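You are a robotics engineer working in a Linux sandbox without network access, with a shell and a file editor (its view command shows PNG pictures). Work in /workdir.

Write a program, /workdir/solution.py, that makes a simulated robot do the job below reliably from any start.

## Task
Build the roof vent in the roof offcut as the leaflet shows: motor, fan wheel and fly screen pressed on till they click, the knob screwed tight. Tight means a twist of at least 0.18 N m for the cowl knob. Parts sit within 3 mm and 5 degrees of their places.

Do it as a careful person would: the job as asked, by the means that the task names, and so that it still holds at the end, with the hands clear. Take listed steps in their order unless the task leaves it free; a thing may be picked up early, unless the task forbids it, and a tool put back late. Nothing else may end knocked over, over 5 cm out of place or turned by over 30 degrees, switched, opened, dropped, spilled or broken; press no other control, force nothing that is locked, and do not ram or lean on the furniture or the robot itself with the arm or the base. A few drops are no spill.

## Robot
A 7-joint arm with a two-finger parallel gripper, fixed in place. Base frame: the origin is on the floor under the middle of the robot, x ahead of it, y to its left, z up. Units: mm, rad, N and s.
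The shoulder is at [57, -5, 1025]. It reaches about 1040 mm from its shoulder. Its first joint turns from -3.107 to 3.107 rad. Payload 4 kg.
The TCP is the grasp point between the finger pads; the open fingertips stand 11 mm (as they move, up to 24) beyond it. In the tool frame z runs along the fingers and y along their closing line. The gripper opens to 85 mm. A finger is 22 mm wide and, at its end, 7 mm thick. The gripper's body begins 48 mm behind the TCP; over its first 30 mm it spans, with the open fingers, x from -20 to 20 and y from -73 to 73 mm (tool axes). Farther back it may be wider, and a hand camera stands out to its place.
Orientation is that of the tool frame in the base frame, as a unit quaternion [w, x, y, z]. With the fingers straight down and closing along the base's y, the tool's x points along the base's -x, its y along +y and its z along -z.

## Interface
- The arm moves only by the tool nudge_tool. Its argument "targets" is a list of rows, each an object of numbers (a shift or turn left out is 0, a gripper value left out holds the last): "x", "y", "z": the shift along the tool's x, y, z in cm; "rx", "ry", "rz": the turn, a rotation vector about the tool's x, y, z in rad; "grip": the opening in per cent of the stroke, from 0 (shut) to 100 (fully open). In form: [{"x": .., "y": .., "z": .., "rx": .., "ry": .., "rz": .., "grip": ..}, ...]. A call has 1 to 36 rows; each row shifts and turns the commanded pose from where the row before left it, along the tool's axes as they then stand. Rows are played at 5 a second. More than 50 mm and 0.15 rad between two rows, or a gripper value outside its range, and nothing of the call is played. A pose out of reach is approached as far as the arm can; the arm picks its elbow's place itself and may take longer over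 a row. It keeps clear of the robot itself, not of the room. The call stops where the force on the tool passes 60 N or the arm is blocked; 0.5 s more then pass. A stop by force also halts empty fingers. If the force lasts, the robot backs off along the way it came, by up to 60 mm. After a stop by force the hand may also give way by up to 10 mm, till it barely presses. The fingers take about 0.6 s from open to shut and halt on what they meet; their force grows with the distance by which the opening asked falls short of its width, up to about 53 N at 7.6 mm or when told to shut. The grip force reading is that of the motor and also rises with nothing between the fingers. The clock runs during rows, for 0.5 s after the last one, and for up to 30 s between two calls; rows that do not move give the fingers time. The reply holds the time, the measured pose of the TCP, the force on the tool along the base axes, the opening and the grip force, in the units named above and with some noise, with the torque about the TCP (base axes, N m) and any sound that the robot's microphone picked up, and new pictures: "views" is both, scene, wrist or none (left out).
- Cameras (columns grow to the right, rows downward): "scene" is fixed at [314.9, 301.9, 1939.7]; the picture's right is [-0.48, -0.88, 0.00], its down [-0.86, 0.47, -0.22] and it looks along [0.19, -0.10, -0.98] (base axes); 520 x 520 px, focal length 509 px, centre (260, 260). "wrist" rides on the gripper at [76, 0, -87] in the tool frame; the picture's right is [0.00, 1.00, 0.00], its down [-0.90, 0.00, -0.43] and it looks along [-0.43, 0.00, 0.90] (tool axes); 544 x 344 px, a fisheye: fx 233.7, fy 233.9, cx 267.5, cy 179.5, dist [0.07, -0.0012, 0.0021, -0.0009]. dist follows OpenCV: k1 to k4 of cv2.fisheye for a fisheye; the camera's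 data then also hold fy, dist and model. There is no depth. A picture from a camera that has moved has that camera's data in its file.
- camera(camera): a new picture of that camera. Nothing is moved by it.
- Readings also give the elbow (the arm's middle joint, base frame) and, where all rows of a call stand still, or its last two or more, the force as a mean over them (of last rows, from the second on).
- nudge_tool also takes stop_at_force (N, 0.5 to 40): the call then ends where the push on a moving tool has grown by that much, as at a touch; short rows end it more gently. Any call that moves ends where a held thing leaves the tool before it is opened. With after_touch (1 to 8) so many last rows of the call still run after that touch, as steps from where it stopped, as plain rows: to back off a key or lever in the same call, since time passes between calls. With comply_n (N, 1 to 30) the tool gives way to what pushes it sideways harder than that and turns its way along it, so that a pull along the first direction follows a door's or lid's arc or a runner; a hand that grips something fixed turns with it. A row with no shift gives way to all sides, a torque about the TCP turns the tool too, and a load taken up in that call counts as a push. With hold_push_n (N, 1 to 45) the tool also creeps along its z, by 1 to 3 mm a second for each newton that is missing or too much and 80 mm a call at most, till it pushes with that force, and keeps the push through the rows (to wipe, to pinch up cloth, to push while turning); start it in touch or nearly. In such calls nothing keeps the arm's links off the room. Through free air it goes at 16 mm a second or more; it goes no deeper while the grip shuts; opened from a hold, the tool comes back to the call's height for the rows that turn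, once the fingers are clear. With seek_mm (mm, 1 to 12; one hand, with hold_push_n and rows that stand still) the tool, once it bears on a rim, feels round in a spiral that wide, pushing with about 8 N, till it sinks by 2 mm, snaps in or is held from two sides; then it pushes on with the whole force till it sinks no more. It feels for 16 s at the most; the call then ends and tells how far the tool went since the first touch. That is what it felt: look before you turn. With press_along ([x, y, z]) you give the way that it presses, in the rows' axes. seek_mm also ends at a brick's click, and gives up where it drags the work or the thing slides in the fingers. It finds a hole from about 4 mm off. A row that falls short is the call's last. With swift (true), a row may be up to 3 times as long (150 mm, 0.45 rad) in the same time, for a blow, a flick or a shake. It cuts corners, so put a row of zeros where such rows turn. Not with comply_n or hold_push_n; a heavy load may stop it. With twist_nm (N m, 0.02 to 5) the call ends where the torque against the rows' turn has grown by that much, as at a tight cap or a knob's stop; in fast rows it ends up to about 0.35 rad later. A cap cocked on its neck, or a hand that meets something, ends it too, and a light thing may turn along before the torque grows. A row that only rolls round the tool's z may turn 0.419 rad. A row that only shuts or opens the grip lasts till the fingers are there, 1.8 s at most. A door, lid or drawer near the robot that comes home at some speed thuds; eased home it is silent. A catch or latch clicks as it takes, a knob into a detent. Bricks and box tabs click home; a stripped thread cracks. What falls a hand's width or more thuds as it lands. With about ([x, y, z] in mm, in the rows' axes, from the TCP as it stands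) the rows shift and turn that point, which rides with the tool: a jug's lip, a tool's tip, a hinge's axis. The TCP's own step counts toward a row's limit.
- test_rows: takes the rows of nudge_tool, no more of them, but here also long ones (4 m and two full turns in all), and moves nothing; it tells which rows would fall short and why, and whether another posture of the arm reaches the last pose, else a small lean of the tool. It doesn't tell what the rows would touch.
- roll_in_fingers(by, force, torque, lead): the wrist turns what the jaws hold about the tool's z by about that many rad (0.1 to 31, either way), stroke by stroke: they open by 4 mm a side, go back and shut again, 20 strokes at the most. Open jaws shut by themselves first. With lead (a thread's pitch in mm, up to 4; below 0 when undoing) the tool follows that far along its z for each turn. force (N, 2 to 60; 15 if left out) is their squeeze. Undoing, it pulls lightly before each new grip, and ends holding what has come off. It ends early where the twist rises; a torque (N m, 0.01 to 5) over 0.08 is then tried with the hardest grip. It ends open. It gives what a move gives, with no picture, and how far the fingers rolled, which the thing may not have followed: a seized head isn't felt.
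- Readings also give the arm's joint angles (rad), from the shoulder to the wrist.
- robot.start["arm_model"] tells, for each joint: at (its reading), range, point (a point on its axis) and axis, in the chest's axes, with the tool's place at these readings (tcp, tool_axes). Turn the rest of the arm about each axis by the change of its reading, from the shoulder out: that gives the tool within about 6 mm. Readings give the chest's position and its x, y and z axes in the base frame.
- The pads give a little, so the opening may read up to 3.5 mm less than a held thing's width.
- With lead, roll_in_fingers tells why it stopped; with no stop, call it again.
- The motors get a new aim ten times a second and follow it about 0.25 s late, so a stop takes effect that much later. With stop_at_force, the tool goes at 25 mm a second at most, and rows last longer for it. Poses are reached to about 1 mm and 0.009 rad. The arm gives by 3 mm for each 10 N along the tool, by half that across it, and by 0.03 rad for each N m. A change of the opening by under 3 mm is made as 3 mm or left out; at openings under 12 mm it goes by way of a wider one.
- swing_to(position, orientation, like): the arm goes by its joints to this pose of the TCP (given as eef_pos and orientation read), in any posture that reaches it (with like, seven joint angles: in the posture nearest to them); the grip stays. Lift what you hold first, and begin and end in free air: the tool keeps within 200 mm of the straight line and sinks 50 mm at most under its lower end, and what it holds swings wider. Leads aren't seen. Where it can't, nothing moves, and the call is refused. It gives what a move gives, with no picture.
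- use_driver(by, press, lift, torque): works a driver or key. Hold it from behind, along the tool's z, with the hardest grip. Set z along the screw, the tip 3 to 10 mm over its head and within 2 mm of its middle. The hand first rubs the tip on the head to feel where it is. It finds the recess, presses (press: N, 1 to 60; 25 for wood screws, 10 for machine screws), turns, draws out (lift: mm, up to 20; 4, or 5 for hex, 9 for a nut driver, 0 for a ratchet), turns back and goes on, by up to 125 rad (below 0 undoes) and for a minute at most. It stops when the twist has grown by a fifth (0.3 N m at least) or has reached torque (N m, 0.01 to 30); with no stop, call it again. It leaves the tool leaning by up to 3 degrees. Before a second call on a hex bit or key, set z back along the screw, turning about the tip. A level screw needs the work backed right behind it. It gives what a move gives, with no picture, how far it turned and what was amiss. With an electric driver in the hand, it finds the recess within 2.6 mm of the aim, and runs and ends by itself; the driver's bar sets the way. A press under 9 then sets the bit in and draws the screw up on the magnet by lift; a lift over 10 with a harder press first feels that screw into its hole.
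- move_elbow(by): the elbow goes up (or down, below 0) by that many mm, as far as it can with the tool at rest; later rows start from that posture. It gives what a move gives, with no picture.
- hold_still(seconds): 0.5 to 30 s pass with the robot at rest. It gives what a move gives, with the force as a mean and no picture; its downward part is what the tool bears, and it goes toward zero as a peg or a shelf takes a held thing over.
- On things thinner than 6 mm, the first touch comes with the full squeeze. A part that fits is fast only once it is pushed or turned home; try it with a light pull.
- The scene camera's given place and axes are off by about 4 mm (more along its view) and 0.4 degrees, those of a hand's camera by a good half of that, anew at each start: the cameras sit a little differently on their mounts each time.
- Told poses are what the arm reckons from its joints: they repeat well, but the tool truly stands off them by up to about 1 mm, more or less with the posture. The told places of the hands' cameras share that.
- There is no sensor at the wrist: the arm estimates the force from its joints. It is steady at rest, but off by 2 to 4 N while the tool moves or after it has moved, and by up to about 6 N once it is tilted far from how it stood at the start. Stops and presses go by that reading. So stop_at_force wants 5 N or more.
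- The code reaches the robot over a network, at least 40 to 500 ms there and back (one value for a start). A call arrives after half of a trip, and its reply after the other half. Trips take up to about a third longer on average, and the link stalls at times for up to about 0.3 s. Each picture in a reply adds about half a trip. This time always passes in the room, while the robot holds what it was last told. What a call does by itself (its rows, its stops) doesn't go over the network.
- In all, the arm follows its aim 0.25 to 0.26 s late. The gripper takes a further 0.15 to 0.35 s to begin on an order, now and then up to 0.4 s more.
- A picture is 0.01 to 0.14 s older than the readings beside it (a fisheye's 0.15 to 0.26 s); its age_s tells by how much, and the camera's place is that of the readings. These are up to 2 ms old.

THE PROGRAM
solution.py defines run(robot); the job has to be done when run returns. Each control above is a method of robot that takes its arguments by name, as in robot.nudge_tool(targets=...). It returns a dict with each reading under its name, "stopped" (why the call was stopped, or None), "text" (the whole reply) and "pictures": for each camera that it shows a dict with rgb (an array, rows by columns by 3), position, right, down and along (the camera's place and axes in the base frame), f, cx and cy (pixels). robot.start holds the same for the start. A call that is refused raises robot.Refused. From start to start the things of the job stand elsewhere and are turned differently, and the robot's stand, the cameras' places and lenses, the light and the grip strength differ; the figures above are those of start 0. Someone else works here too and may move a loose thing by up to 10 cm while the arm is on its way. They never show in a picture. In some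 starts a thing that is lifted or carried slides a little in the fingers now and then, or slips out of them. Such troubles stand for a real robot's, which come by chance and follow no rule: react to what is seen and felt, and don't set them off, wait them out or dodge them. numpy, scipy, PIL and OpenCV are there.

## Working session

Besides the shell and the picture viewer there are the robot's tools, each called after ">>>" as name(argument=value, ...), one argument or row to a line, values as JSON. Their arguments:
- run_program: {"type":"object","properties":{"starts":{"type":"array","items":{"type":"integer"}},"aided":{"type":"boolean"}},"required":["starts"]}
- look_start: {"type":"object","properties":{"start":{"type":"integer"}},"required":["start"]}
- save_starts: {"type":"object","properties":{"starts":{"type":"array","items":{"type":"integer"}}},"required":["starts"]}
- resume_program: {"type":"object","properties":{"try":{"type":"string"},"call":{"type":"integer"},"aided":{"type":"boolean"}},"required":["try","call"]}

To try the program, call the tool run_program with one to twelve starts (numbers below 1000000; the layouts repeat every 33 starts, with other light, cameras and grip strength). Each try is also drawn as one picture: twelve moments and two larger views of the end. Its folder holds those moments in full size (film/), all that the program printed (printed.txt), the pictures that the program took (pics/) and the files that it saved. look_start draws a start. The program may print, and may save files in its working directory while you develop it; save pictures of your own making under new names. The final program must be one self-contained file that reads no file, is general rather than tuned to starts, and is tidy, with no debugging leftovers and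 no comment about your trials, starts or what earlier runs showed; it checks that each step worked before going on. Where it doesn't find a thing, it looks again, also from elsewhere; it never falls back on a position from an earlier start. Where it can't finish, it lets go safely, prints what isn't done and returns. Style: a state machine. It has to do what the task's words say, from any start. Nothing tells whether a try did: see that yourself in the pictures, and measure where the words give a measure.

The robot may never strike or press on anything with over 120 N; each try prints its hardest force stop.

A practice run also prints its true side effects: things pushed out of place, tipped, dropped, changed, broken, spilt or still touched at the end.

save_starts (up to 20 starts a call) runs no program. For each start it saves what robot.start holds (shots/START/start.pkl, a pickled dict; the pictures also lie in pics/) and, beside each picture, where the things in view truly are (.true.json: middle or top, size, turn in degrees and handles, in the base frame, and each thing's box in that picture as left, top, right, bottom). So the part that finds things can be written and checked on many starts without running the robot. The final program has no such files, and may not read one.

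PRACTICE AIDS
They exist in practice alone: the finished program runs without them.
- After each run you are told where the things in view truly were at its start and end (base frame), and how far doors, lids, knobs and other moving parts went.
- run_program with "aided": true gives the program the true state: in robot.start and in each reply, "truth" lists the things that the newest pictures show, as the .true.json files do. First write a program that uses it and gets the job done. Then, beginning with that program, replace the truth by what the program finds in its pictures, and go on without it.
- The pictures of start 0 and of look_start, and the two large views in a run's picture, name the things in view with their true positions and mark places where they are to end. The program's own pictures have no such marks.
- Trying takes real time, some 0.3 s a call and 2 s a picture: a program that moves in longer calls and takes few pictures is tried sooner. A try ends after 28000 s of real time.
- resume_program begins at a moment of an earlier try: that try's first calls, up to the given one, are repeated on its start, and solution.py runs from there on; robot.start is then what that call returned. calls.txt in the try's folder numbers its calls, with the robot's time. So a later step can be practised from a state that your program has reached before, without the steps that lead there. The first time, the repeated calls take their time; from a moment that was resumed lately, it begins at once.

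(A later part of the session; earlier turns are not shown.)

```bash
cd /workdir; cat src/c_vision.py src/d_planning.py
```

```text
# ---------------------------------------------------------------- vision

Sighting = namedtuple('Sighting', 'pose support count')     # support: the share of `count` edge points seen
CELL = 3.0
GRID_X, GRID_Y = np.arange(-150, 1250, CELL), np.arange(-800, 1100, CELL)


def sample(image, pixels, outside=0.0):
    """The image at pixel positions of any layout."""
    flat = pixels.reshape(-1, 2).astype(np.float32)
    padded = np.resize(flat, (-(-len(flat) // 512), 512, 2))
    values = cv2.remap(image, padded, None, cv2.INTER_LINEAR, borderValue=(outside,) * 3)
    return values.reshape(-1, *image.shape[2:])[:len(flat)].reshape(pixels.shape[:-1] + image.shape[2:])


class View:
    """One picture with its camera. `cover` lists the (shape, pose) pairs that may hide things in it."""

    def __init__(self, picture, cover=(), mount=np.eye(4)):
        self.picture, self.cover = picture, list(cover)
        self.told = frame(picture['position'], np.array([picture[key] for key in ('right', 'down', 'along')]).T)
        self.camera = self.told @ mount
        self.image = cv2.GaussianBlur(picture['rgb'].astype(np.float32), (0, 0), 0.6)
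        self.height, self.width = self.image.shape[:2]
        self.classes, self.layers = None, {}

    @property
    def eye(self):
        return self.camera[:3, 3]

    def project(self, points, camera=None):
        lens = self.picture
        local = apply(inverse(self.camera if camera is None else camera), points)
        if lens.get('model') != 'fisheye':
            return local[..., :2] / np.maximum(local[..., 2:], 1) * lens['f'] + (lens['cx'] - 0.5, lens['cy'] - 0.5)
        off_axis = np.hypot(local[..., 0], local[..., 1]) + 1e-9
        angle = np.minimum(np.arctan2(off_axis, local[..., 2]), 1.6)
        scale = angle * np.polyval([*lens['dist'][::-1], 1], angle * angle) / off_axis
        return local[..., :2] * scale[..., None] * (lens['f'], lens['fy']) + (lens['cx'], lens['cy'])

    def in_picture(self, pixels):
        u, v = pixels[..., 0], pixels[..., 1]
        inside = (u > 4) & (v > 4) & (u < self.width - 5) & (v < self.height - 5)
        if self.picture.get('model') == 'fisheye':
            inside &= np.hypot(u - self.picture['cx'], v - self.picture['cy']) < 0.48 * self.width
        return inside

    def shows(self, points, own=()):
        """Which points are in the picture and hidden neither by the cover nor by the things in `own`."""
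        shown = self.in_picture(self.project(points))
        lengths = np.linalg.norm(self.eye - points, axis=1)[:, None]
        steps = np.hstack([np.minimum(np.arange(2, 130, 2.0), lengths - 45),
                           np.maximum(lengths - np.arange(45, 150, 3.0), 2)])
        rays = points[:, None] + unit(self.eye - points)[:, None] * steps[..., None]
        for things, margin in ((self.cover, 1.5), (own, -0.4)):
            for shape, pose in things:
                shown &= ~shape.holds(pose, rays, margin).any(1)
        return shown

    def colour(self, name):
        """How well each pixel fits a colour class, from 0 to 1. Colours are taken relative to the wood."""
        if self.classes is None:
            log = np.log(self.image + 8)
            light, cool = log.mean(2), log[..., 2] - log[..., 0]
            lit = cool[light > np.percentile(light, 30)]
            warm = lit[lit < np.percentile(lit, 85) - 0.18]
            cool = cool - (np.median(warm) if warm.size else lit.min())
            weight = (np.abs(cool) < 0.12) * (light > 3.8) + np.float32(1e-4)
            small = [cv2.GaussianBlur(a[::4, ::4], (0, 0), 10) for a in (weight * light, weight)]
            light = light - cv2.resize(small[0] / small[1], light.shape[::-1])
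            neutral, dark, blue = ramp(cool, 0.17, 0.32), ramp(-light, 0.3, 0.65), ramp(cool, 0.72, 1.0)
            self.classes = {
                'wood': (1 - neutral) * ramp(light, -0.9, -0.5), 'dark': dark * (1 - blue), 'blue': blue,
                'metal': neutral * (1 - dark) * (1 - blue), 'white': neutral * ramp(light, 0.0, 0.22) * (1 - blue),
                'grey': neutral * ramp(light, -1.0, -0.6) * ramp(-light, -0.4, -0.15) * (1 - blue),
                'paper': neutral * ramp(light, -0.25, 0.05) * (1 - blue),
                'plate': ramp(cool, 0.3, 0.5) * ramp(light, -0.4, -0.1)}
        return 1 - self.classes[name[4:]] if name.startswith('not ') else self.classes[name]

    def layer(self, name, z):
        """A colour class as seen from above, on the level plane at height z."""
        z = round(z / 4) * 4
        if z not in self.layers:
            pixels = self.project(np.dstack([*np.meshgrid(GRID_X, GRID_Y), np.full((len(GRID_Y), len(GRID_X)), z)]))
            pixels[~self.in_picture(pixels)] = -9
            self.layers[z] = pixels.astype(np.float32)
        if (name, z) not in self.layers:
            self.layers[name, z] = cv2.remap(self.colour(name), self.layers[z], None, cv2.INTER_LINEAR, borderValue=0.3)
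        return self.layers[name, z]

    def grain(self):
        """The direction of the edges, as the cosine and sine of twice their normal's angle, weighed by contrast."""
        if 'grain' not in self.layers:
            log = np.log(self.image + 20)
            du, dv = (cv2.Sobel(log, -1, *order, scale=1 / 8) for order in ((1, 0), (0, 1)))
            uu, vv, uv = (du * du).sum(2), (dv * dv).sum(2), (du * dv).sum(2)
            field = np.dstack([uu - vv, 2 * uv]) / (uu + vv + 0.05 ** 2)[..., None]
            self.layers['grain'] = cv2.GaussianBlur(field, (0, 0), 1.0)
        return self.layers['grain']

    def edges(self, shape, pose):
        """The thing's visible edge points (own frame), their pixels and their normals in the picture."""
        points, tangents = shape.outline(pose, self.eye)
        solid = [(shape, pose)] if not shape.wires else []
        shown = self.shows(apply(pose, points), solid)
        points, tangents = points[shown], tangents[shown]
        pixels = self.project(apply(pose, points))
        along = unit(self.project(apply(pose, points + 0.3 * tangents)) - pixels)
        return points, pixels, along[:, ::-1] * (1, -1)

    def nearest_edges(self, pixels, normals, width):
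        """For each pixel the offset along its normal to the likeliest edge, and whether there is one."""
        steps = np.arange(-width - 1, width + 1.01, 0.5)
        along = normals[:, ::-1] * (-1, 1)
        strip = pixels[:, None, None] + normals[:, None, None] * steps[:, None, None] \
            + along[:, None, None] * np.array([-1.0, 0, 1])[:, None]
        profile = sample(self.image, strip).mean(2)
        slope = np.linalg.norm(profile[:, 2:] - profile[:, :-2], axis=2)
        left, middle, right = slope[:, :-2], slope[:, 1:-1], slope[:, 2:]
        merit = np.where((middle >= right) & (middle > left), middle * np.exp(-(steps[2:-2] / width) ** 2), 0)
        best = np.arange(len(pixels)), merit.argmax(1)
        curve = np.minimum(left[best] - 2 * middle[best] + right[best], -1e-6)
        offsets = steps[2:-2][best[1]] + np.clip(0.25 * (left[best] - right[best]) / curve, -0.5, 0.5)
        return offsets, merit[best] > 4


def yaws_of(shape, step):
    return np.arange(0, shape.period, step) if shape.period else [0.0]


def colour_peaks(view, shape, level, count=3):
    """The places on a level where the colours fit the thing best: (score, pose), the best first."""
    size = max(np.abs(points[:, :2]).max() for _, points in shape.marks)
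    pad = int(size * 1.5 / CELL) + 1
    rows, columns = len(GRID_Y) - 2 * pad, len(GRID_X) - 2 * pad
    best, best_yaw = np.zeros((2, rows, columns), np.float32)
    for yaw in yaws_of(shape, min(0.45, 11 / size)):
        score = np.ones_like(best)
        for name, points in shape.marks:
            total = np.zeros_like(best)
            for x, y, z in apply(upright(0, 0, level, yaw), points):
                row, column = pad + round(y / CELL), pad + round(x / CELL)
                total += view.layer(name, z)[row:row + rows, column:column + columns]
            score *= (total / len(points)) ** (2 if name == 'wood' else 1)
        best_yaw[score > best] = yaw
        best = np.maximum(best, score)
    best, peaks = cv2.GaussianBlur(best, (0, 0), 1), []
    for _ in range(count):
        row, column = np.unravel_index(best.argmax(), best.shape)
        pose = upright(GRID_X[pad + column], GRID_Y[pad + row], level, best_yaw[row, column])
        peaks.append((float(best[row, column]), pose @ shape.rest))
        cv2.circle(best, (int(column), int(row)), int(size / CELL), 0, -1)
    return peaks


def colour_fit(view, shape, pose):
    """How well the colours on the thing itself fit it at this pose, from 0 to 1."""
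    score = 1.0
    for name, points in shape.marks:
        if name != 'wood':
            pixels = view.project(apply(pose @ inverse(shape.rest), points))
            score *= sample(view.colour(name), pixels, 0.3).mean()
    return score


def best_match(view, shape, poses, shifts, by_colour=False):
    """Of the poses, each moved by any of the shifts, the one whose edges agree best with the picture."""
    best = -1, poses[0]
    for pose in poses:
        points, _, normals = view.edges(shape, pose)
        if len(points) < 8:
            continue
        doubled = np.c_[normals[:, 0] ** 2 - normals[:, 1] ** 2, 2 * normals[:, 0] * normals[:, 1]]
        scores = (sample(view.grain(), view.project(apply(pose, points) + shifts[:, None])) * doubled).sum(2).mean(1)
        moved = shifted(pose, shifts[scores.argmax()])
        score = scores.max() * (0.3 + colour_fit(view, shape, moved) if by_colour else 1)
        if score > best[0]:
            best = score, moved
    return best[1]


def shifts_in(first, second, reach, step):
    steps = np.arange(-reach, reach + 0.1, step)
    return np.array([a * first + b * second for a in steps for b in steps])


def turned_about(pivot, axis, angles, pose):
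    return [pivot @ frame(rotation=turn(axis * angle)) @ inverse(pivot) @ pose for angle in angles]


def fit(views, shape, pose, spread, about=None, mount_spread=(0,) * 6, widths=(5, 4, 3, 2, 2, 1.5)):
    """Fits a thing's edges to the pictures.

    `spread` is how far the pose may be off: three shifts and three turns along the axes of the
    frame `about`. With `mount_spread` the views' common camera mount is fitted too, and changed.
    """
    about = frame(pose[:3, 3]) if about is None else about
    spread = np.r_[spread, mount_spread].astype(float)
    free, start, cameras = np.flatnonzero(spread), inverse(about) @ pose, [view.camera for view in views]

    def unpack(values):
        step = np.zeros(12)
        step[free] = values * spread[free]
        return about @ frame(step[:3], turn(step[3:6])) @ start, frame(step[6:9], turn(step[9:]))

    def misses(values, found):
        moved, mount = unpack(values)
        return np.concatenate([((view.project(apply(moved, points), camera @ mount) - pixels) * normals).sum(1)
                               for view, camera, (points, pixels, normals) in zip(views, cameras, found)])

    values = np.zeros(len(free))
    for width in widths:
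        found, count = [], 0
        for view in views:
            points, pixels, normals = view.edges(shape, pose)
            if len(points) < 8:
                return Sighting(pose, 0.0, 0)
            offsets, seen = view.nearest_edges(pixels, normals, width)
            found.append((points[seen], (pixels + normals * offsets[:, None])[seen], normals[seen]))
            count += len(points)
        for _ in range(4):
            miss = misses(values, found)
            slopes = np.array([misses(values + 1e-3 * step, found) - miss for step in np.eye(len(free))]).T / 1e-3
            weights = 1.5 / (1 + (miss / (0.3 * width)) ** 2)
            values -= np.linalg.solve((slopes.T * weights) @ slopes + np.eye(len(free)),
                                      (slopes.T * weights) @ miss + values)
        pose, mount = unpack(values)
        for view, camera in zip(views, cameras):
            view.camera = camera @ mount
    return Sighting(pose, float((np.abs(misses(values, found)) < 1).sum() / count), count)


def sight(view, shape, guess, reach=12, turn_by=None, z_spread=0.0):
    """Finds a resting thing near a guess; `turn_by` limits the search for its yaw."""
    step = 2.5 / shape.radius + 0.02
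    yaws = yaws_of(shape, step) if turn_by is None or not shape.period else np.arange(-turn_by, turn_by + 0.01, step)
    poses = turned_about(frame((guess @ inverse(shape.rest))[:3, 3]), Z, yaws, guess)
    pose = best_match(view, shape, poses, shifts_in(X, Y, reach, 2.0), by_colour=True)
    return fit([view], shape, pose, (5, 5, z_spread, 0, 0, 0.15 * bool(shape.period)), widths=(3, 2, 2, 1.5))


def sight_in_hand(view, shape, tool, guess):
    """Finds the held part, which can slide and swing between the pads."""
    pads = tool @ frame(Z * 16)
    spread = (2.5, 0.7, 2.5, 0.03, 0.05, 0.08 if shape.period else 0.01)
    kept = fit([view], shape, guess, spread, pads, widths=(4, 3, 2, 2, 1.5))
    if kept.support > 0.8:
        return kept
    poses = turned_about(pads, Y, np.arange(-0.3, 0.31, 0.04), guess)
    found = best_match(view, shape, poses, shifts_in(tool[:3, 0], tool[:3, 2], 10.5, 1.5))
    slid = fit([view], shape, found, spread, pads, widths=(3, 2, 2, 1.5))
    return slid if slid.support > kept.support + 0.12 else kept


# ---------------------------------------------------------------- planning

def tool_turn(yaw, lean=0.0):
    """The tool's orientation with the camera toward `yaw` and the fingers leaning that way by `lean`."""
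    return turn(Z * yaw) @ turn(-Y * lean) @ DOWN


def twist_and_tilt(pose):
    x, y, z, w = Rotation.from_matrix(pose[:3, :3] @ DOWN).as_quat()
    twist = 2 * math.atan2(z, w)
    return twist, turn_of(turn(-Z * twist) @ pose[:3, :3] @ DOWN)


def grasp_pose(point, yaw, lean, hold):
    """The tool's pose with its pads evenly about the upright line through `point`, over the heights of the hold."""
    rotation = tool_turn(yaw, lean)
    tips = point + heading(yaw) * (hold.high - hold.low) / 2 * math.tan(lean) + Z * (hold.low + 11 * abs(math.sin(lean)))
    return frame(tips - rotation[:, 2] * fingertip(hold.width), rotation)


def upright_grasps(part):
    """The ways to hold a standing part, as tool poses in its own frame."""
    hold = part.hold
    yaws = np.arange(0, 2 * math.pi, QUARTER if part.shape is SEAL else math.pi / 12)
    return [grasp_pose(heading(yaw + side * QUARTER) * hold.radius, yaw, lean, hold)
            for yaw in yaws for lean in hold.leans for side in ((-1, 1) if hold.radius else (0,))]


def side_grasps(part, leans):
    """The ways to hold a part that lies on its side, the fingers leaning from its head toward its foot."""
    rest, grasps = part.on_side.rest, []
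    for lean, flip in itertools.product(leans, (0, math.pi)):
        rotation = tool_turn(math.pi, lean) @ turn(Z * flip)
        beyond = min(10, (rest[2, 3] - 2.5 - 11 * abs(math.sin(lean))) / math.cos(lean))
        grasps.append(inverse(rest) @ frame(Z * rest[2, 3] - rotation[:, 2] * (fingertip(part.hold.width) - beyond), rotation))
    return grasps


class Planner:
    """Knows the arm's reach and what stands on the bench, and plans grasps and ways."""

    def __init__(self, start):
        model = start['arm_model']
        chest = frame(start['chest position'], np.array(start['chest axes']).T)
        points = apply(chest, model['point'])
        self.shoulder = np.r_[points[0, :2], points[1, 2]]
        self.upper, self.fore = math.dist(points[1], points[3]), math.dist(points[3], points[5])
        self.hand = math.dist(points[5], apply(chest, model['tcp']))
        self.easy_span = self.upper + self.fore - 22
        self.level = None
        self.things = {}        # name: (shape, pose)

    def azimuth(self, pose):
        return math.atan2(pose[1, 3] - self.shoulder[1], pose[0, 3] - self.shoulder[0])

    def to_wrist(self, pose):
        return pose[:3, 3] - pose[:3, 2] * self.hand - self.shoulder

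    def span(self, pose):
        return np.linalg.norm(self.to_wrist(pose))

    def posture(self, pose):
        """The joint angles for a tool pose with the elbow straight up, and the elbow's height."""
        wrist = self.to_wrist(pose)
        span = np.clip(np.linalg.norm(wrist), 150, self.upper + self.fore - 0.1)
        swivel = math.atan2(wrist[1], wrist[0])
        lift = math.atan2(math.hypot(*wrist[:2]), wrist[2]) \
            - math.acos((self.upper ** 2 + span ** 2 - self.fore ** 2) / (2 * self.upper * span))
        bend = math.acos((span ** 2 - self.upper ** 2 - self.fore ** 2) / (2 * self.upper * self.fore))
        left = turn(-Y * (lift + bend)) @ turn(-Z * swivel) @ pose[:3, :3] @ turn(Z * math.pi)
        roll, flex = -math.atan2(left[1, 2], left[0, 2]), math.acos(np.clip(left[2, 2], -1, 1))
        spin = -math.atan2(left[2, 1], -left[2, 0])
        if abs(roll) > 2.4:
            roll, flex, spin = wrap(roll + math.pi), -flex, wrap(spin + math.pi)
        return np.array([swivel, lift, 0, bend, roll, flex, spin]), self.shoulder[2] + self.upper * math.cos(lift)

    def strain(self, pose):
        """How awkward a tool pose is for the arm; infinite if it is out of reach."""
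        joints, span = self.posture(pose)[0], self.span(pose)
        twist = abs(wrap(twist_and_tilt(pose)[0] - self.azimuth(pose)))
        if span > self.easy_span + 8 or joints[3] > 2.4 or abs(joints[5]) > 1.95 or max(abs(joints[6]), twist) > 2.6:
            return math.inf
        return 0.25 * twist ** 2 + ramp(span, self.easy_span - 45, self.easy_span + 8) + ramp(-abs(joints[5]), -0.45, 0)

    def within_reach(self, pose, span=None):
        """The pose, with the fingers leaning outward just as far as the arm needs to get there."""
        axis = heading(self.azimuth(pose) - QUARTER)
        for lean in np.arange(0, 1.2, 0.01):
            leaning = frame(pose[:3, 3], turn(axis * lean) @ pose[:3, :3])
            if self.span(leaning) <= (span or self.easy_span):
                return leaning
        return pose

    def collides(self, points, margin, without=()):
        return any(shape.holds(pose, points, margin).any()
                   for name, (shape, pose) in self.things.items() if name not in without)

    def hand_fits(self, tool, opening, margin, without=()):
        """Whether the hand has room here; the fingers may come closer to things than the rest of it."""
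        skin = hand_shape(round(opening)).skin
        fingers = skin[:, 2] > -14
        points = apply(tool, skin)
        return not (points[~fingers, 2].min() < self.level + 8 or self.collides(points[~fingers], margin, without)
                    or self.collides(points[fingers], margin / 3, without))

    def between(self, a, b, step, angle=0.12):
        """Poses from after `a` to `b`; the tool turns the way round that keeps its last joint in range."""
        turns = []
        for pose in (a, b):
            twist, tilt = twist_and_tilt(pose)
            turns.append(np.r_[self.azimuth(pose) + wrap(twist - self.azimuth(pose)), tilt])
        count = max(1, math.ceil(math.dist(a[:3, 3], b[:3, 3]) / step), math.ceil(math.dist(*turns) / angle))
        return [frame(place, turn(Z * twist) @ turn(tilt) @ DOWN) for place, (twist, *tilt)
                in zip(line(a[:3, 3], b[:3, 3], count + 1)[1:], line(*turns, count + 1)[1:])]

    def route(self, start, goal, skin, without=(), margin=14):
        """A low way for the tool, with the points `skin` fixed to it, that passes over or round things."""
        span = max(self.easy_span, self.span(start), self.span(goal)) + 0.5
        low, best = min(start[2, 3], goal[2, 3]), None
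        direct = [start] + self.between(start, goal, 25)
        inward = -heading(self.azimuth(direct[len(direct) // 2]))
        for bow in (0, 60, 130, 200):
            way = [shifted(pose, inward * bow * math.sin(share) + Z * (low - pose[2, 3]))
                   for pose, share in zip(direct, np.linspace(0, math.pi, len(direct)))]
            lifts = np.array([self.lift_needed(pose, skin, without, margin, span) for pose in way], float)
            lifts[[0, -1]] = np.maximum(lifts[[0, -1]], (start[2, 3] - low, goal[2, 3] - low))
            run = np.cumsum([0] + [apart(a, b) + 4 for a, b in zip(way, way[1:])])
            lifts = (lifts - np.maximum(np.abs(run - run[:, None]) - 32, 0)).max(1)
            cost = lifts.max() + bow / 3
            if best is None or cost < best[0]:
                best = cost, [self.within_reach(shifted(pose, Z * lift), span) for pose, lift in zip(way, lifts)]
            if lifts.max() < abs(start[2, 3] - goal[2, 3]) + 45:
                break
        return best[1] + [goal]

    def lift_needed(self, pose, skin, without, margin, span):
        for lift in range(0, 330, 10):
            points = apply(self.within_reach(shifted(pose, Z * lift), span), skin)
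            if points[:, 2].min() > self.level + margin and not self.collides(points, margin, without):
                break
        return lift

    def easiest(self, options, cost, fits):
        """The cheapest option that fits with much room, else with little."""
        costs = [cost(option) for option in options]
        ranked = [options[i] for i in np.argsort(costs) if costs[i] < math.inf]
        return next((option for margin in (14, 5) for option in ranked if fits(option, margin)), None)

    def target_for(self, part, grasp, targets, rise):
        """Of the target poses the one that suits this grasp best, or None."""
        names = [other.shape.name for other in PARTS[:PARTS.index(part) + 1]] + [OFFCUT.name]

        def fits(target, margin):
            on_offcut = apart(target, self.things[OFFCUT.name][1]) < 20
            return self.hand_fits(target @ grasp, part.hold.opening, margin, names if on_offcut else names[-2:-1])

        return self.easiest(targets, lambda target: self.strain(target @ grasp)
                            + self.strain(shifted(target @ grasp, Z * rise)), fits)

    def transfer(self, part, pose, grasps, targets, rise):
        """A grasp of the part at `pose` and a target to which it can take the part, or None."""
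        def cost(grasp):
            tool = pose @ grasp
            return self.strain(tool) + self.strain(shifted(tool, Z * 25)) + 4 * (math.pi - tilt_of(tool))

        def fits(grasp, margin):
            return self.hand_fits(pose @ grasp, part.hold.opening, margin, [part.shape.name]) \
                and self.target_for(part, grasp, targets, rise) is not None

        grasp = self.easiest(grasps, cost, fits)
        return None if grasp is None else (grasp, self.target_for(part, grasp, targets, rise))
```

```bash
cd /workdir; cat src/e_arm.py src/f_job.py
```

```text
# ---------------------------------------------------------------- the arm

class Dropped(Exception):
    """The held part has left the fingers."""


class Blocked(Exception):
    """A move did not get where it was sent."""


class Arm:
    """Moves, feels and looks."""

    def __init__(self, robot, planner):
        self.robot, self.planner = robot, planner
        self.mount = np.eye(4)      # where the hand camera truly sits, relative to its told place
        self.held = None            # (shape, its pose in the tool frame)
        self.clicks = 0
        self.note(robot.start)

    def note(self, reply):
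        w, x, y, z = reply['orientation']
        self.pose = frame(reply['eef_pos'], Rotation.from_quat([x, y, z, w]).as_matrix())
        self.gap, self.force = reply['finger_gap'], np.array(reply['force'])
        self.elbow = reply['elbow']
        self.clicks += sum('snap' in text or 'click' in text
                           for text in reply['text'].splitlines() if text.startswith('heard'))
        if self.held and self.gap < 2:
            self.held = None
            raise Dropped
        return reply

    def play(self, rows, **options):
        """Plays rows in as many calls as they need; gives the reason if they were stopped."""
        for first in range(0, len(rows), 36):
            stopped = self.note(self.robot.nudge_tool(targets=rows[first:first + 36], **options))['stopped']
            if stopped:
                return stopped
        return None

    def rows_through(self, poses, step):
        rows, last = [], self.pose
        for goal in poses:
            for pose in self.planner.between(last, goal, step):
                change = inverse(last) @ pose
                rows.append(dict(zip(('x', 'y', 'z', 'rx', 'ry', 'rz'),
                                     map(float, np.r_[change[:3, 3] / 10, turn_of(change[:3, :3])]))))
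                last = pose
        return rows

    def error(self, goal):
        """How far the tool is from a pose: the shift plus the turn at a lever of 60 mm."""
        change = inverse(self.pose) @ goal
        return np.linalg.norm(change[:3, 3]) + 60 * np.linalg.norm(turn_of(change[:3, :3]))

    def go(self, *poses, step=40.0):
        stopped = self.play(self.rows_through(poses, step) + [{'x': 0.0}])
        if stopped or self.error(poses[-1]) > 15:
            raise Blocked(stopped or 'the arm fell short')

    def settle(self, goal, within=0.5):
        for _ in range(4):
            if self.error(goal) < within:
                return
            self.go(goal, step=10)

    def rise(self, by, step=15.0):
        goal = shifted(self.pose, Z * by)
        self.go(self.planner.within_reach(goal, max(self.planner.easy_span + 12, self.planner.span(self.pose))), step=step)

    def travel(self, goal):
        """Goes to a pose in free air, over or round what stands in the way."""
        skin, without = hand_shape(round(self.gap)).skin, ()
        if self.held:
            shape, in_hand = self.held
            skin, without = np.r_[skin, apply(in_hand, shape.skin)], [shape.name]
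        self.go(*self.planner.route(self.pose, goal, skin, without), step=36)
        sunk = self.planner.posture(self.pose)[1] - self.elbow[2]
        if sunk > 50:
            self.note(self.robot.move_elbow(by=float(sunk)))

    def swing(self, goal):
        """Goes to a pose high in free air by the joints, and ends with the elbow up."""
        x, y, z, w = Rotation.from_matrix(goal[:3, :3]).as_quat().tolist()
        self.note(self.robot.swing_to(position=goal[:3, 3].tolist(), orientation=[w, x, y, z],
                                      like=self.planner.posture(goal)[0].tolist()))

    def feel(self, goal, force=6.0, step=2.0):
        """Moves slowly toward a pose; tells whether it met something on the way."""
        return bool(self.play(self.rows_through([goal], step), stop_at_force=force))

    def grip(self, opening):
        self.held = None
        self.play([{'grip': float(np.clip(opening / 0.85, 0, 100))}])

    def look(self, camera='wrist'):
        picture = self.robot.camera(camera=camera)['pictures'][camera]
        if camera == 'scene':
            return View(picture)
        return View(picture, [(hand_shape(round(self.gap)), self.pose)], self.mount)

    def push_till_click(self, limit=52.0):
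        """Pushes straight down, harder and harder, till it clicks; then lets up the way it came."""
        clicks, start, bias, sent = self.clicks, self.pose[:3, 3], self.force, np.zeros(3)
        for _ in range(30):
            push = self.force - bias
            if self.clicks > clicks or push[2] > limit or start[2] - self.pose[2, 3] > 9:
                break
            # The arm creeps sideways under load; that is steered against.
            step = np.clip(0.3 * push - 0.5 * (self.pose[:3, 3] - start), -2, 2) * (1, 1, 0) - 3 * Z
            sent += step
            if self.play(self.rows_through([shifted(self.pose, step)], 10)):
                return
        self.play(self.rows_through([shifted(self.pose, -sent)], 6))


# ---------------------------------------------------------------- the job

State = enum.Enum('State', 'SURVEY CALIBRATE NEXT_PART SEARCH APPROACH GRASP CARRY ALIGN SET_DOWN INSPECT '
                           'PRESS SCREW RECOVER FINISH GIVE_UP DONE')
TRIES_PER_PART = 14
KNOB_TORQUE = 0.3       # N m; the task asks for at least 0.18
KNOB_PITCH = 1.0


class Job:
    """The state machine. Each state is the method of its name, and gives the next state."""

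    def __init__(self, robot):
        self.robot = robot
        self.planner = Planner(robot.start)
        self.arm = Arm(robot, self.planner)
        self.things = self.planner.things
        self.todo, self.part = list(PARTS), None
        self.tries, self.trouble = 0, 'no progress'
        self.spots = []             # places on the bench where a part can be put down in between
        self.centre = np.eye(4)     # the vent's axis in the offcut's frame
        self.grasp_plan = self.target = None
        self.clicks_before = 0

    def run(self):
        state = State.SURVEY
        while state is not State.DONE:
            try:
                state = getattr(self, state.name.lower())()
            except Dropped:
                state = self.again(State.SEARCH, 'it slipped out of the fingers')
            except (Blocked, self.robot.Refused) as error:
                state = State.DONE if state is State.GIVE_UP else self.again(State.RECOVER, str(error))

    def again(self, state, trouble):
        """Counts a setback, and goes on with `state` while there are tries left."""
        self.tries, self.trouble = self.tries + 1, trouble
        print(f'{self.part.shape.name if self.part else "setting up"}: {trouble}')
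        return state if self.tries < TRIES_PER_PART else State.GIVE_UP

    # -- where things are

    @property
    def offcut(self):
        return self.things[OFFCUT.name][1]

    def seat(self, height):
        """The pose on the vent's axis at a height over the bench."""
        return self.offcut @ self.centre @ frame(Z * height)

    def put(self, shape, pose):
        self.things[shape.name] = shape, pose

    def loose_shapes(self):
        return [shape for part in self.todo for shape in (part.shape, part.on_side) if shape]

    def stack_top(self):
        built = [part for part in PARTS if part not in self.todo]
        return max([OFFCUT_TOP] + [part.home + part.shape.skin[:, 2].max() for part in built])

    def lookout(self, azimuth):
        """A high pose near the robot from which the hand camera sees the bench."""
        return frame(self.planner.shoulder + heading(azimuth) * 340 + Z * 190, tool_turn(azimuth, 0.55))

    def find_offcut(self, view):
        levels = self.planner.shoulder[2] - np.arange(55, 340, 40)
        _, pose = max((colour_peaks(view, OFFCUT, level, 1)[0] for level in levels), key=lambda peak: peak[0])
        pose = sight(view, OFFCUT, pose, 8, 0.1, 30).pose
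        found = fit([view], OFFCUT, pose, (10, 10, 30, 0, 0, 0.1))
        if found.support > 0.8 and found.count > 60 and colour_fit(view, OFFCUT, found.pose) > 0.45:
            away = heading(self.planner.azimuth(found.pose)) @ found.pose[:3, 0] > 0
            self.put(OFFCUT, found.pose @ upright(0, 0, 0, 0 if away else math.pi))
            self.planner.level = found.pose[2, 3]

    def find_leaflet(self, view):
        for _, pose in colour_peaks(view, LEAFLET, self.planner.level):
            found = sight(view, LEAFLET, pose, 16, 0.1, 5)
            if found.support > 0.55 and found.count > 30 and apart(found.pose, self.offcut) < 400:
                self.put(LEAFLET, found.pose)
                return

    def candidates(self, view, shape):
        """The likely places of a loose part in a picture, as (score, shape, pose)."""
        found = []
        for score, pose in colour_peaks(view, shape, self.planner.level):
            if score > 0.2 and math.dist(pose[:2, 3], self.planner.shoulder[:2]) < 1050:
                seen = sight(view, shape, pose, 6, 0.3 if shape.period < math.pi else None)
                found.append((score * (0.4 + 0.6 * seen.support), shape, seen.pose))
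        return found

    def find_parts(self, views, shapes):
        """Gives each part its best place in the pictures that no likelier thing has taken; tells the scores."""
        found = sorted((entry for view in views for shape in shapes for entry in self.candidates(view, shape)),
                       key=lambda entry: -entry[0])
        names, scores = {shape.name for shape in shapes}, {}
        for score, shape, pose in found:
            taken = [name for name in self.things if name not in names or name in scores]
            middle = apply(pose @ inverse(shape.rest), Z * 5)
            if shape.name not in scores and not any(
                    math.dist(middle[:2], self.things[name][1][:2, 3]) < 0.8 * self.things[name][0].skin[:, 0].max() + 10
                    for name in taken if name != LEAFLET.name):
                scores[shape.name] = score
                self.put(shape, pose)
        return scores

    def register(self, view):
        """Takes the offcut's place from this picture, so that the arm's small pose errors drop out."""
        view.cover += [(part.shape, self.things[part.shape.name][1]) for part in PARTS if part not in self.todo]
        found = fit([view], OFFCUT, self.offcut, (1, 1, 0, 0, 0, 0.006), widths=(4, 3, 2, 1.5))
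        if found.support > 0.6 and found.count > 15:
            self.put(OFFCUT, found.pose)

    # -- states

    def survey(self):
        """Finds the offcut, the leaflet and the parts, with the arm in one place after another."""
        self.arm.grip(85)
        self.arm.rise(self.planner.shoulder[2] + 200 - self.arm.pose[2, 3], 40)
        scene = View(self.robot.start['pictures']['scene'])
        ahead = self.planner.azimuth(frame(scene.eye + scene.camera[:3, 2] * (scene.eye[2] - self.planner.shoulder[2] + 150)
                                           / -scene.camera[2, 2]))
        views = [scene]
        for side in (-1.0, 1.0, 0.0, -1.5, 1.5):
            self.arm.swing(self.lookout(ahead + side))
            views += [self.arm.look('scene'), self.arm.look()]
            for view in views[-2:] + views[:1]:
                if OFFCUT.name not in self.things:
                    self.find_offcut(view)
                if OFFCUT.name in self.things and LEAFLET.name not in self.things:
                    self.find_leaflet(view)
            if LEAFLET.name in self.things:
                scores = self.find_parts(views, [part.on_side or part.shape for part in PARTS])
                if sum(score > 0.5 for score in scores.values()) == len(PARTS):
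                    break
        if LEAFLET.name not in self.things:
            self.trouble = 'the offcut and the leaflet were not both found'
            return State.GIVE_UP
        return State.CALIBRATE

    def calibrate(self):
        """Measures the offcut and the hand camera's mount from turned views, and the height by a touch."""
        arm, views = self.arm, []
        azimuth = self.planner.azimuth(self.offcut)
        for twist, height in ((-1.7, 170), (-0.5, 130), (0.6, 170), (1.8, 130)):
            arm.travel(self.planner.within_reach(frame(apply(self.offcut, Z * height), tool_turn(azimuth + twist))))
            views.append(arm.look())
            if len(views) == 1:
                self.put(OFFCUT, sight(views[0], OFFCUT, self.offcut, 20, 0.06, 15).pose)
        mount_spread = (2.5, 2.5, 2.5, 0.005, 0.005, 0.005)
        found = fit(views, OFFCUT, self.offcut, (10, 10, 10, 0, 0, 0.05), None, mount_spread, (7, 5, 4, 3, 2, 1.5))
        if found.support < 0.75:
            del self.things[OFFCUT.name]
            return self.again(State.SURVEY, 'the offcut was not seen well')
        tips = apply(found.pose, (-78, 0, OFFCUT_TOP))
        above = frame(tips + Z * (fingertip(0) + 9), tool_turn(azimuth))
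        arm.travel(shifted(above, Z * 15))
        arm.grip(0)
        arm.go(above, step=10)
        touched = arm.feel(shifted(above, -Z * 18))
        error = arm.pose[2, 3] - fingertip(0) - tips[2]
        arm.rise(25)
        if touched and abs(error) < 6:
            for view in views:
                view.camera = view.told
            found = fit(views, OFFCUT, shifted(found.pose, Z * error), (10, 10, 0.1, 0, 0, 0.05), None, mount_spread)
        arm.mount = inverse(views[0].told) @ views[0].camera
        self.put(OFFCUT, found.pose)
        self.planner.level = found.pose[2, 3]
        corners = [self.things[shape.name][1][:2, 3] for shape in (SEAL, BODY, OFFCUT) if shape.name in self.things]
        self.spots = [np.average(corners, 0, weights) for weights in itertools.product((3, 1, 0), repeat=len(corners))
                      if sum(weights)]
        return State.NEXT_PART

    def next_part(self):
        if not self.todo:
            return State.FINISH
        self.part, self.tries, self.clicks_before = self.todo[0], 0, self.arm.clicks
        return State.APPROACH if self.part.shape.name in self.things else State.SEARCH

    def search(self):
        """Looks for the part anew, from high up and from several sides."""
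        name = self.part.shape.name
        azimuth = self.planner.azimuth(self.things.pop(name)[1] if name in self.things else self.offcut)
        shapes = [shape for shape in self.loose_shapes() if shape.name == name]
        self.arm.grip(85)
        views = []
        for side in (0.0, -0.7, 0.7):
            self.arm.travel(self.lookout(azimuth + side))
            views += [self.arm.look(), self.arm.look('scene')]
            if self.find_parts(views, shapes).get(name, 0) > 0.5:
                break
        return State.APPROACH if name in self.things else self.again(State.SEARCH, 'it was not found')

    def plan(self, shape, pose):
        """Chooses the grasp and where the part goes with it: to its seat, or first to a free spot."""
        part, planner = self.part, self.planner
        yaws = np.arange(0, 2 * math.pi, math.pi / 8)
        spots = [spot for spot in [(pose @ inverse(shape.rest))[:2, 3]] + self.spots if not planner.collides(
            apply(upright(*spot, planner.level), np.r_[circle(30, 8), circle(10, 8)]), 12, [shape.name])]
        standing = [upright(*spot, planner.level, yaw) for spot in spots for yaw in yaws]
        if shape is part.shape:
            seats = [self.seat(part.loose) @ upright(0, 0, 0, yaw) for yaw in (yaws[::4] if part.hold.radius else yaws)]
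            return planner.transfer(part, pose, upright_grasps(part), seats, self.hover_height() - part.loose)
        steep = side_grasps(part, (0.6, 0.78, 0.96))
        for first in range(0, len(standing), len(yaws)):
            plan = planner.transfer(part, pose, steep, standing[first:first + len(yaws)], 25)
            if plan:
                return plan
        for first in range(0, len(standing), len(yaws)):
            here = standing[first:first + len(yaws)]
            lying = [spot @ shape.rest for spot in here if planner.transfer(part, spot @ shape.rest, steep[2:], here, 25)]
            plan = planner.transfer(part, pose, side_grasps(part, (0.0, 0.25, -0.25, 0.5, -0.5)), lying, 25)
            if plan:
                return plan
        return None

    def hover_height(self):
        return self.stack_top() + 10

    def goes_to_seat(self):
        return apart(self.target, self.offcut) < 20

    def view_pose(self, shape, pose, tool, above):
        """The tool's pose for a look at a part, with the fingertips that far above its top."""
        top = apply(pose, shape.skin)[:, 2].max()
        return self.planner.within_reach(shifted(tool, Z * (top + above + 24 - tool[2, 3])), self.planner.easy_span + 8)

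    def approach(self):
        """Goes over the part and finds it exactly."""
        shape, pose = self.things[self.part.shape.name]
        middle = (pose @ inverse(shape.rest))[:3, 3]
        self.arm.grip(self.part.hold.opening)
        self.arm.travel(self.view_pose(shape, pose, frame(middle, tool_turn(self.planner.azimuth(pose))), 55))
        view = self.arm.look()
        found = sight(view, shape, pose, 16)
        if found.support < 0.5 or colour_fit(view, shape, found.pose) < 0.3:
            shapes = [other for other in self.loose_shapes() if other.name == shape.name]
            seen = self.find_parts([view], shapes).get(shape.name, 0) > 0.45
            return self.again(State.APPROACH if seen else State.SEARCH, 'it is not where it was')
        self.put(shape, found.pose)
        plan = self.plan(shape, found.pose)
        if plan is None:
            return self.again(State.SEARCH, 'no grasp has room and is in reach')
        self.grasp_plan, self.target = plan
        return State.GRASP

    def grasp(self):
        """Looks once more from close by, goes down round the part, grips it and lifts it."""
        arm, hold = self.arm, self.part.hold
        shape, pose = self.things[self.part.shape.name]
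        tool = pose @ self.grasp_plan
        arm.travel(self.view_pose(shape, pose, tool, 10))
        for closer in (True, False):
            found = sight(arm.look(), shape, pose, 4, 0.05)
            if found.support < 0.45 or apart(found.pose, pose) > 4:
                arm.rise(0 if closer else 40)
                return self.again(State.APPROACH, 'it has been moved')
            pose = found.pose
            tool = pose @ self.grasp_plan
            if closer:
                arm.go(frame(np.r_[tool[:2, 3], min(arm.pose[2, 3], tool[2, 3] + 45)], tool[:3, :3]), step=10)
                if arm.feel(shifted(tool, Z * 1.5), 9, 5) and arm.pose[2, 3] > tool[2, 3] + 4:
                    arm.rise(40)
                    return self.again(State.APPROACH, 'the fingers met something')
        self.put(shape, pose)
        arm.settle(tool, 0.7)
        arm.grip(0)
        if abs(arm.gap - hold.width) > 4:
            arm.grip(hold.opening)
            arm.rise(45)
            return self.again(State.APPROACH, 'the grip missed')
        arm.held = shape, inverse(arm.pose) @ pose
        arm.rise(20, 7)
        return State.CARRY if self.check_hold(arm.look()) else self.again(State.RECOVER, 'it does not sit well in the fingers')

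    def check_hold(self, view):
        """Updates the part's pose in the fingers; tells whether it was seen there."""
        shape, in_hand = self.arm.held
        found = sight_in_hand(view, shape, self.arm.pose, self.arm.pose @ in_hand)
        if found.support > 0.4:
            self.arm.held = shape, inverse(self.arm.pose) @ found.pose
        self.put(shape, self.arm.pose @ self.arm.held[1])
        return found.support > 0.4

    def tool_for(self, pose):
        return pose @ inverse(self.arm.held[1])

    def carry(self):
        rise = self.hover_height() - self.part.loose if self.goes_to_seat() else 15
        self.arm.travel(self.planner.within_reach(self.tool_for(shifted(self.target, Z * rise)), self.planner.easy_span + 15))
        return State.ALIGN if self.goes_to_seat() else State.SET_DOWN

    def align(self):
        """Brings the part just over its seat, looking at both till they stay in line."""
        arm, part = self.arm, self.part
        for step in range(5):
            view = arm.look()
            if not self.check_hold(view):
                return self.again(State.RECOVER, 'it does not sit well in the fingers')
            now = arm.pose @ arm.held[1]
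            view.cover.append((part.shape, now))
            self.register(view)
            yaw = yaw_of(inverse(self.offcut) @ now)
            self.target = self.seat(part.clear + 5) @ upright(0, 0, 0, yaw - wrap(yaw, QUARTER) * bool(part.hold.radius))
            goal = self.tool_for(self.target)
            if step and arm.error(goal) < 1.0:
                break
            arm.go(shifted(goal, Z * max(0, arm.pose[2, 3] - goal[2, 3])), goal, step=10)
            arm.settle(goal)
        arm.settle(goal)
        return State.SET_DOWN

    def set_down(self):
        """Lowers the part by feel till it bears, and lets go."""
        arm, part = self.arm, self.part
        shape, in_hand = arm.held
        if not self.goes_to_seat():
            arm.feel(shifted(self.tool_for(self.target), -Z * 6))
            shape = shape if tilt_of(self.target) > 1 else part.shape
            self.put(shape, self.target)
            arm.grip(part.hold.opening)
            arm.rise(40)
            return State.APPROACH

        def too_high():
            return (arm.pose @ in_hand)[2, 3] - self.planner.level - part.loose

        for force in (6, 9):
            arm.feel(shifted(arm.pose, -Z * (too_high() + 7)), force)
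            if too_high() < 3:
                break
        if too_high() >= 3:
            arm.note(self.robot.nudge_tool(targets=[{'x': 0.0}] * 5, hold_push_n=10, seek_mm=4,
                                           press_along=(-arm.pose[2, :3]).tolist()))
            arm.note(self.robot.nudge_tool(targets=[{'x': 0.0}] * 5, hold_push_n=2,
                                           press_along=(-arm.pose[2, :3]).tolist()))
        if too_high() >= 3:
            arm.rise(part.clear + 8 - part.loose - too_high(), 5)
            return self.again(State.ALIGN, 'it did not go down onto its seat')
        self.put(shape, arm.pose @ in_hand)
        if part.shape is KNOB:
            return State.SCREW
        arm.grip(part.hold.width + 12)
        arm.rise(part.shape.skin[:, 2].max() - part.hold.low + 8)
        return State.PRESS if part.press and arm.clicks == self.clicks_before else State.INSPECT

    def press(self):
        """Pushes the part home with the fingertips."""
        arm, (opening, height) = self.arm, self.part.press
        rotation = arm.pose[:3, :3]
        lower_edge = -rotation[:, 0] * np.clip(rotation[2, 0] * 150, -11, 11)
        bearing = self.seat(self.part.loose + height)[:3, 3]
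        tool = frame(bearing - rotation[:, 2] * fingertip(opening) - lower_edge, rotation)
        arm.grip(opening)
        arm.settle(shifted(tool, Z * (arm.pose[2, 3] - tool[2, 3])), 0.8)
        arm.go(shifted(tool, Z * 6), step=8)
        arm.feel(shifted(tool, -Z * 8))
        if arm.pose[2, 3] - tool[2, 3] < 4 and arm.clicks == self.clicks_before:
            arm.push_till_click()
        arm.rise(self.part.shape.skin[:, 2].max() - height + 10)
        return State.INSPECT

    def inspect(self):
        """Checks from above that the part sits in its place."""
        arm, part = self.arm, self.part
        shape, pose = self.things[part.shape.name]
        home = self.seat(part.home) @ upright(0, 0, 0, yaw_of(inverse(self.offcut) @ pose))
        arm.grip(60)
        arm.travel(self.view_pose(shape, home, frame(home[:3, 3], tool_turn(self.planner.azimuth(home))), 35))
        view = arm.look()
        guess = sight(view, shape, home, 4, 0.1).pose
        found = fit([view], shape, guess, (3, 3, 2, 0.05, 0.05, 0.05 * bool(shape.period)))
        self.put(shape, found.pose)
        view.cover.append((shape, found.pose))
        self.register(view)
        off = inverse(self.seat(part.home)) @ found.pose
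        yaw = abs(wrap(yaw_of(off), QUARTER)) if part.hold.radius else 0
        placed = found.support > 0.45 and math.hypot(*off[:2, 3]) < (1.5 if shape is SEAL else 2.5) \
            and abs(off[2, 3]) < 3 and tilt_of(off) < 0.05 and yaw < 0.03
        if not placed:
            return self.again(State.APPROACH, 'it is not in its place')
        if part.press and arm.clicks == self.clicks_before:
            return self.again(State.PRESS, 'it has not clicked')
        if shape in (BODY, SCREEN):
            self.centre = self.centre @ frame(off[:3, 3] * (1, 1, 0))
        self.todo.remove(part)
        return State.NEXT_PART

    def screw(self):
        """Turns the knob down its stud till the twist is reached."""
        arm, part = self.arm, self.part
        tips = self.seat(part.loose + part.hold.low)[:3, 3]
        tool = frame(tips + Z * fingertip(part.hold.width), tool_turn(self.planner.azimuth(self.offcut)))
        arm.grip(part.hold.width + 9)
        arm.settle(self.planner.within_reach(tool, self.planner.easy_span + 19))
        top, tight = arm.pose[2, 3], False
        for _ in range(4):
            reply = arm.note(self.robot.roll_in_fingers(by=16, force=20, torque=KNOB_TORQUE, lead=KNOB_PITCH))
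            tight = 'twist' in (reply['stopped'] or '')
            if reply['stopped']:
                break
        print('screwed', top - arm.pose[2, 3], tight)
        arm.grip(60)
        arm.rise(30)
        return State.INSPECT

    def recover(self):
        """Frees the hand after a setback: a held part goes back to the bench."""
        return State.GIVE_UP

    def finish(self):
        self.arm.grip(85)
        self.arm.travel(self.lookout(self.planner.azimuth(self.offcut)))
        print('The vent is built.')
        return State.DONE

    def give_up(self):
        print(f'Not done ({self.trouble}): ' + ', '.join(part.shape.name for part in self.todo))
        return State.DONE


def run(robot):
    Job(robot).run()
```

```bash
cd /workdir; cat dev/wrap.py dev/build.sh dev/lib.py; ls runs; ls runs/013*
```

```text
# ======================================================================== development wrapper
import pickle as _pk, time as _tm, traceback as _tb
np.set_printoptions(precision=2, suppress=True, linewidth=200)
_SKIP = ('t:', 'eef', 'orient', 'force:', 'wrist_t', 'finger_gap', 'gripper_f', 'joint', 'elbow', 'chest')
_G = dict(n=0, truth={}, job=None, state='', calls=0, t=0)
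_run = run

def _td(t):
    t = t['things'] if isinstance(t, dict) else t
    return {x['name']: x for x in t or []}

class _Robot:
    def __init__(s, r): s._r = r; s.start = r.start; s.Refused = r.Refused
    def __getattr__(s, name):
        f = getattr(s._r, name)
        def call(**kw):
            _G['calls'] += 1
            try: d = f(**kw)
            except s.Refused as e: print('      REFUSED', name, str(e)[:300]); raise
            x = [l[:220] for l in d['text'].split('\n') if l and not l.startswith(_SKIP)]
            _G['t'] = d.get('t', _G['t'])
            if name == 'camera':
                _G['n'] += 1; _G['truth'] = _td(d.get('truth')); j = _G['job']
                p = d['pictures'][kw['camera']]; p = dict(p, rgb=None, png=cv2.imencode('.png', p['rgb'])[1])
                _pk.dump(dict(pic=p, pose=j.arm.pose, gap=j.arm.gap, mount=j.arm.mount, truth=_G['truth'], level=j.planner.level, state=_G['state'],
                              part=j.part.shape.name if j.part else None, held=j.arm.held[1] if j.arm.held else None,
                              things={k: v[1] for k, v in j.things.items()}), open(f"v{_G['n']:03d}.pkl", 'wb'))
                print(f"      [{_G['calls']}] picture v{_G['n']:03d} {kw['camera']}")
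            else:
                o = {k: v for k, v in kw.items() if k not in ('targets', 'position', 'orientation', 'like', 'press_along')}
                r = kw.get('targets', [])
                print(f"      [{_G['calls']}] t{d['t']:.0f} {name[:5]} {len(r) or ''}{' g%.0f' % (r[0]['grip'] * .85) if r and 'grip' in r[0] else ''} {o or ''} p{d['eef_pos']} F{d['force']} gap {d['finger_gap']} q{np.round(d['joint angles'], 1).tolist()}", d['stopped'] or '', x or '')
            return d
        return call

def _cmp(shape, pose):
    t = _G['truth'].get(shape.name)
    c = apply(pose, Z * shape.skin[:, 2].max() / 2)
    s = f"c{c.round(1)} yaw {math.degrees(yaw_of(pose @ inverse(shape.rest))):.1f} tilt {math.degrees(tilt_of(pose)):.1f}"
    return s + (f" | true {t['centre']} yaw {t.get('yaw')} tilt {t.get('tilt')} err {(c - t['centre']).round(1)}" if t else '')

_fit = fit
def fit(views, shape, *a, **k):
    f = _fit(views, shape, *a, **k)
    if _G['state'] not in ('survey', 'search'): print(f"    fit {shape.name} sup {f.support:.2f}/{f.count}", _cmp(shape, f.pose))
    return f

def _state(name):
    f = getattr(Job, name)
    def g(self):
        _G['job'] = self; _G['state'] = name
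        print(f"== {name} {self.part.shape.name if self.part else ''} t{_G['t']:.0f} call {_G['calls']}"); t0 = _tm.process_time()
        r = f(self)
        if name in ('survey', 'search'):
            for sh, p in self.things.values(): print('    thing', sh.name, _cmp(sh, p))
        if name == 'calibrate': print('    mount', self.arm.mount[:3, 3], turn_of(self.arm.mount[:3, :3]) * 1000, 'level', self.planner.level)
        if name == 'approach' and r is State.GRASP:
            for tag, T in (('pick', self.things[self.part.shape.name][1] @ self.grasp_plan), ('put', self.target @ self.grasp_plan)):
                print(f"    plan {tag} {T[:3, 3].round(0)} lean {math.pi - tilt_of(T):.2f} span {self.planner.span(T):.0f} q{self.planner.posture(T)[0].round(1)}")
        print(f"    cpu {_tm.process_time() - t0:.1f}")
        return r
    setattr(Job, name, g)
for _s in State:
    if _s is not State.DONE: _state(_s.name.lower())

def run(robot):
    try: _run(_Robot(robot))
    except Exception: print(_tb.format_exc())
    print('END t', _G['t'], 'calls', _G['calls'], 'pictures', _G['n'])
#!/bin/bash
cd /workdir; cat src/[a-z]_*.py > solution.py; [ "$1" = final ] || cat dev/wrap.py $1 >> solution.py; python3 -c "import solution" && wc -l solution.py
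import glob,pickle,json,time,sys
for _f in sorted(glob.glob('/workdir/src/[a-z]_*.py')): exec(compile(open(_f).read(),_f,'exec'),globals())
np.set_printoptions(precision=2,suppress=True,linewidth=200)
SH=dict(seal=SEAL,body=BODY,motor=MOTOR_ON_SIDE,wheel=WHEEL,screen=SCREEN,cowl=COWL,knob=KNOB,offcut=OFFCUT,leaflet=LEAFLET)
def tdict(t):
    t=t['things'] if isinstance(t,dict) else t
    return {x['name'].split()[-1]:x for x in t or []}
def qR(q): return Rotation.from_quat([q[1],q[2],q[3],q[0]]).as_matrix()
def overlay(view,items,s=3,crop=None,text=''):
    im=cv2.resize(view.picture['rgb'][:,:,::-1],None,fx=s,fy=s,interpolation=cv2.INTER_CUBIC)
    for sh,pose in items:
        pts,px,n=view.edges(sh,pose)
        if len(px)==0: continue
        off,ok=view.nearest_edges(px,n,1.5)
        for u,o,k in zip(px,off,ok):
            cv2.circle(im,(int((u[0]+.5)*s*16-8),int((u[1]+.5)*s*16-8)),16,(0,255,0) if k and abs(o)<1 else (0,0,255),-1,cv2.LINE_AA,4)
    if crop: im=im[int(crop[1]*s):int(crop[3]*s),int(crop[0]*s):int(crop[2]*s)].copy()
    cv2.putText(im,text,(4,14),0,0.5,(0,255,255),1)
    return im
def tile(ims,cols,out='/tmp/a.png'):
    H=max(i.shape[0] for i in ims);W=max(i.shape[1] for i in ims); cols=min(cols,len(ims))
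    M=np.zeros((H*((len(ims)+cols-1)//cols),W*cols,3),np.uint8)
    for k,i in enumerate(ims): M[k//cols*H:k//cols*H+i.shape[0],k%cols*W:k%cols*W+i.shape[1]]=i
    cv2.imwrite(out,M)
003_start0
004_start0
005_start0
006_start0
007_start0
008_start0
009_start0
010_start0
011_start0
013_start0
calls.txt
film
film.png
pics
printed.txt
solution.py
v001.pkl
v002.pkl
v003.pkl
v004.pkl
v005.pkl
v006.pkl
v007.pkl
v008.pkl
v009.pkl
v010.pkl
v011.pkl
v012.pkl
v013.pkl
v014.pkl
v015.pkl
v016.pkl
v017.pkl
v018.pkl
v019.pkl
v020.pkl
v021.pkl
v022.pkl
v023.pkl
v024.pkl
v025.pkl
v026.pkl
v027.pkl
v028.pkl
v029.pkl
v030.pkl
v031.pkl
v032.pkl
v033.pkl
v034.pkl
v035.pkl
v036.pkl
v037.pkl
v038.pkl
v039.pkl
v040.pkl
v041.pkl
v042.pkl
v043.pkl
v044.pkl
v045.pkl
v046.pkl
v047.pkl
v048.pkl
v049.pkl
v050.pkl
v051.pkl
v052.pkl
v053.pkl
v054.pkl
v055.pkl
v056.pkl
v057.pkl
v058.pkl
v059.pkl
v060.pkl
v061.pkl
v062.pkl
v063.pkl
v064.pkl
v065.pkl
v066.pkl
v067.pkl
```

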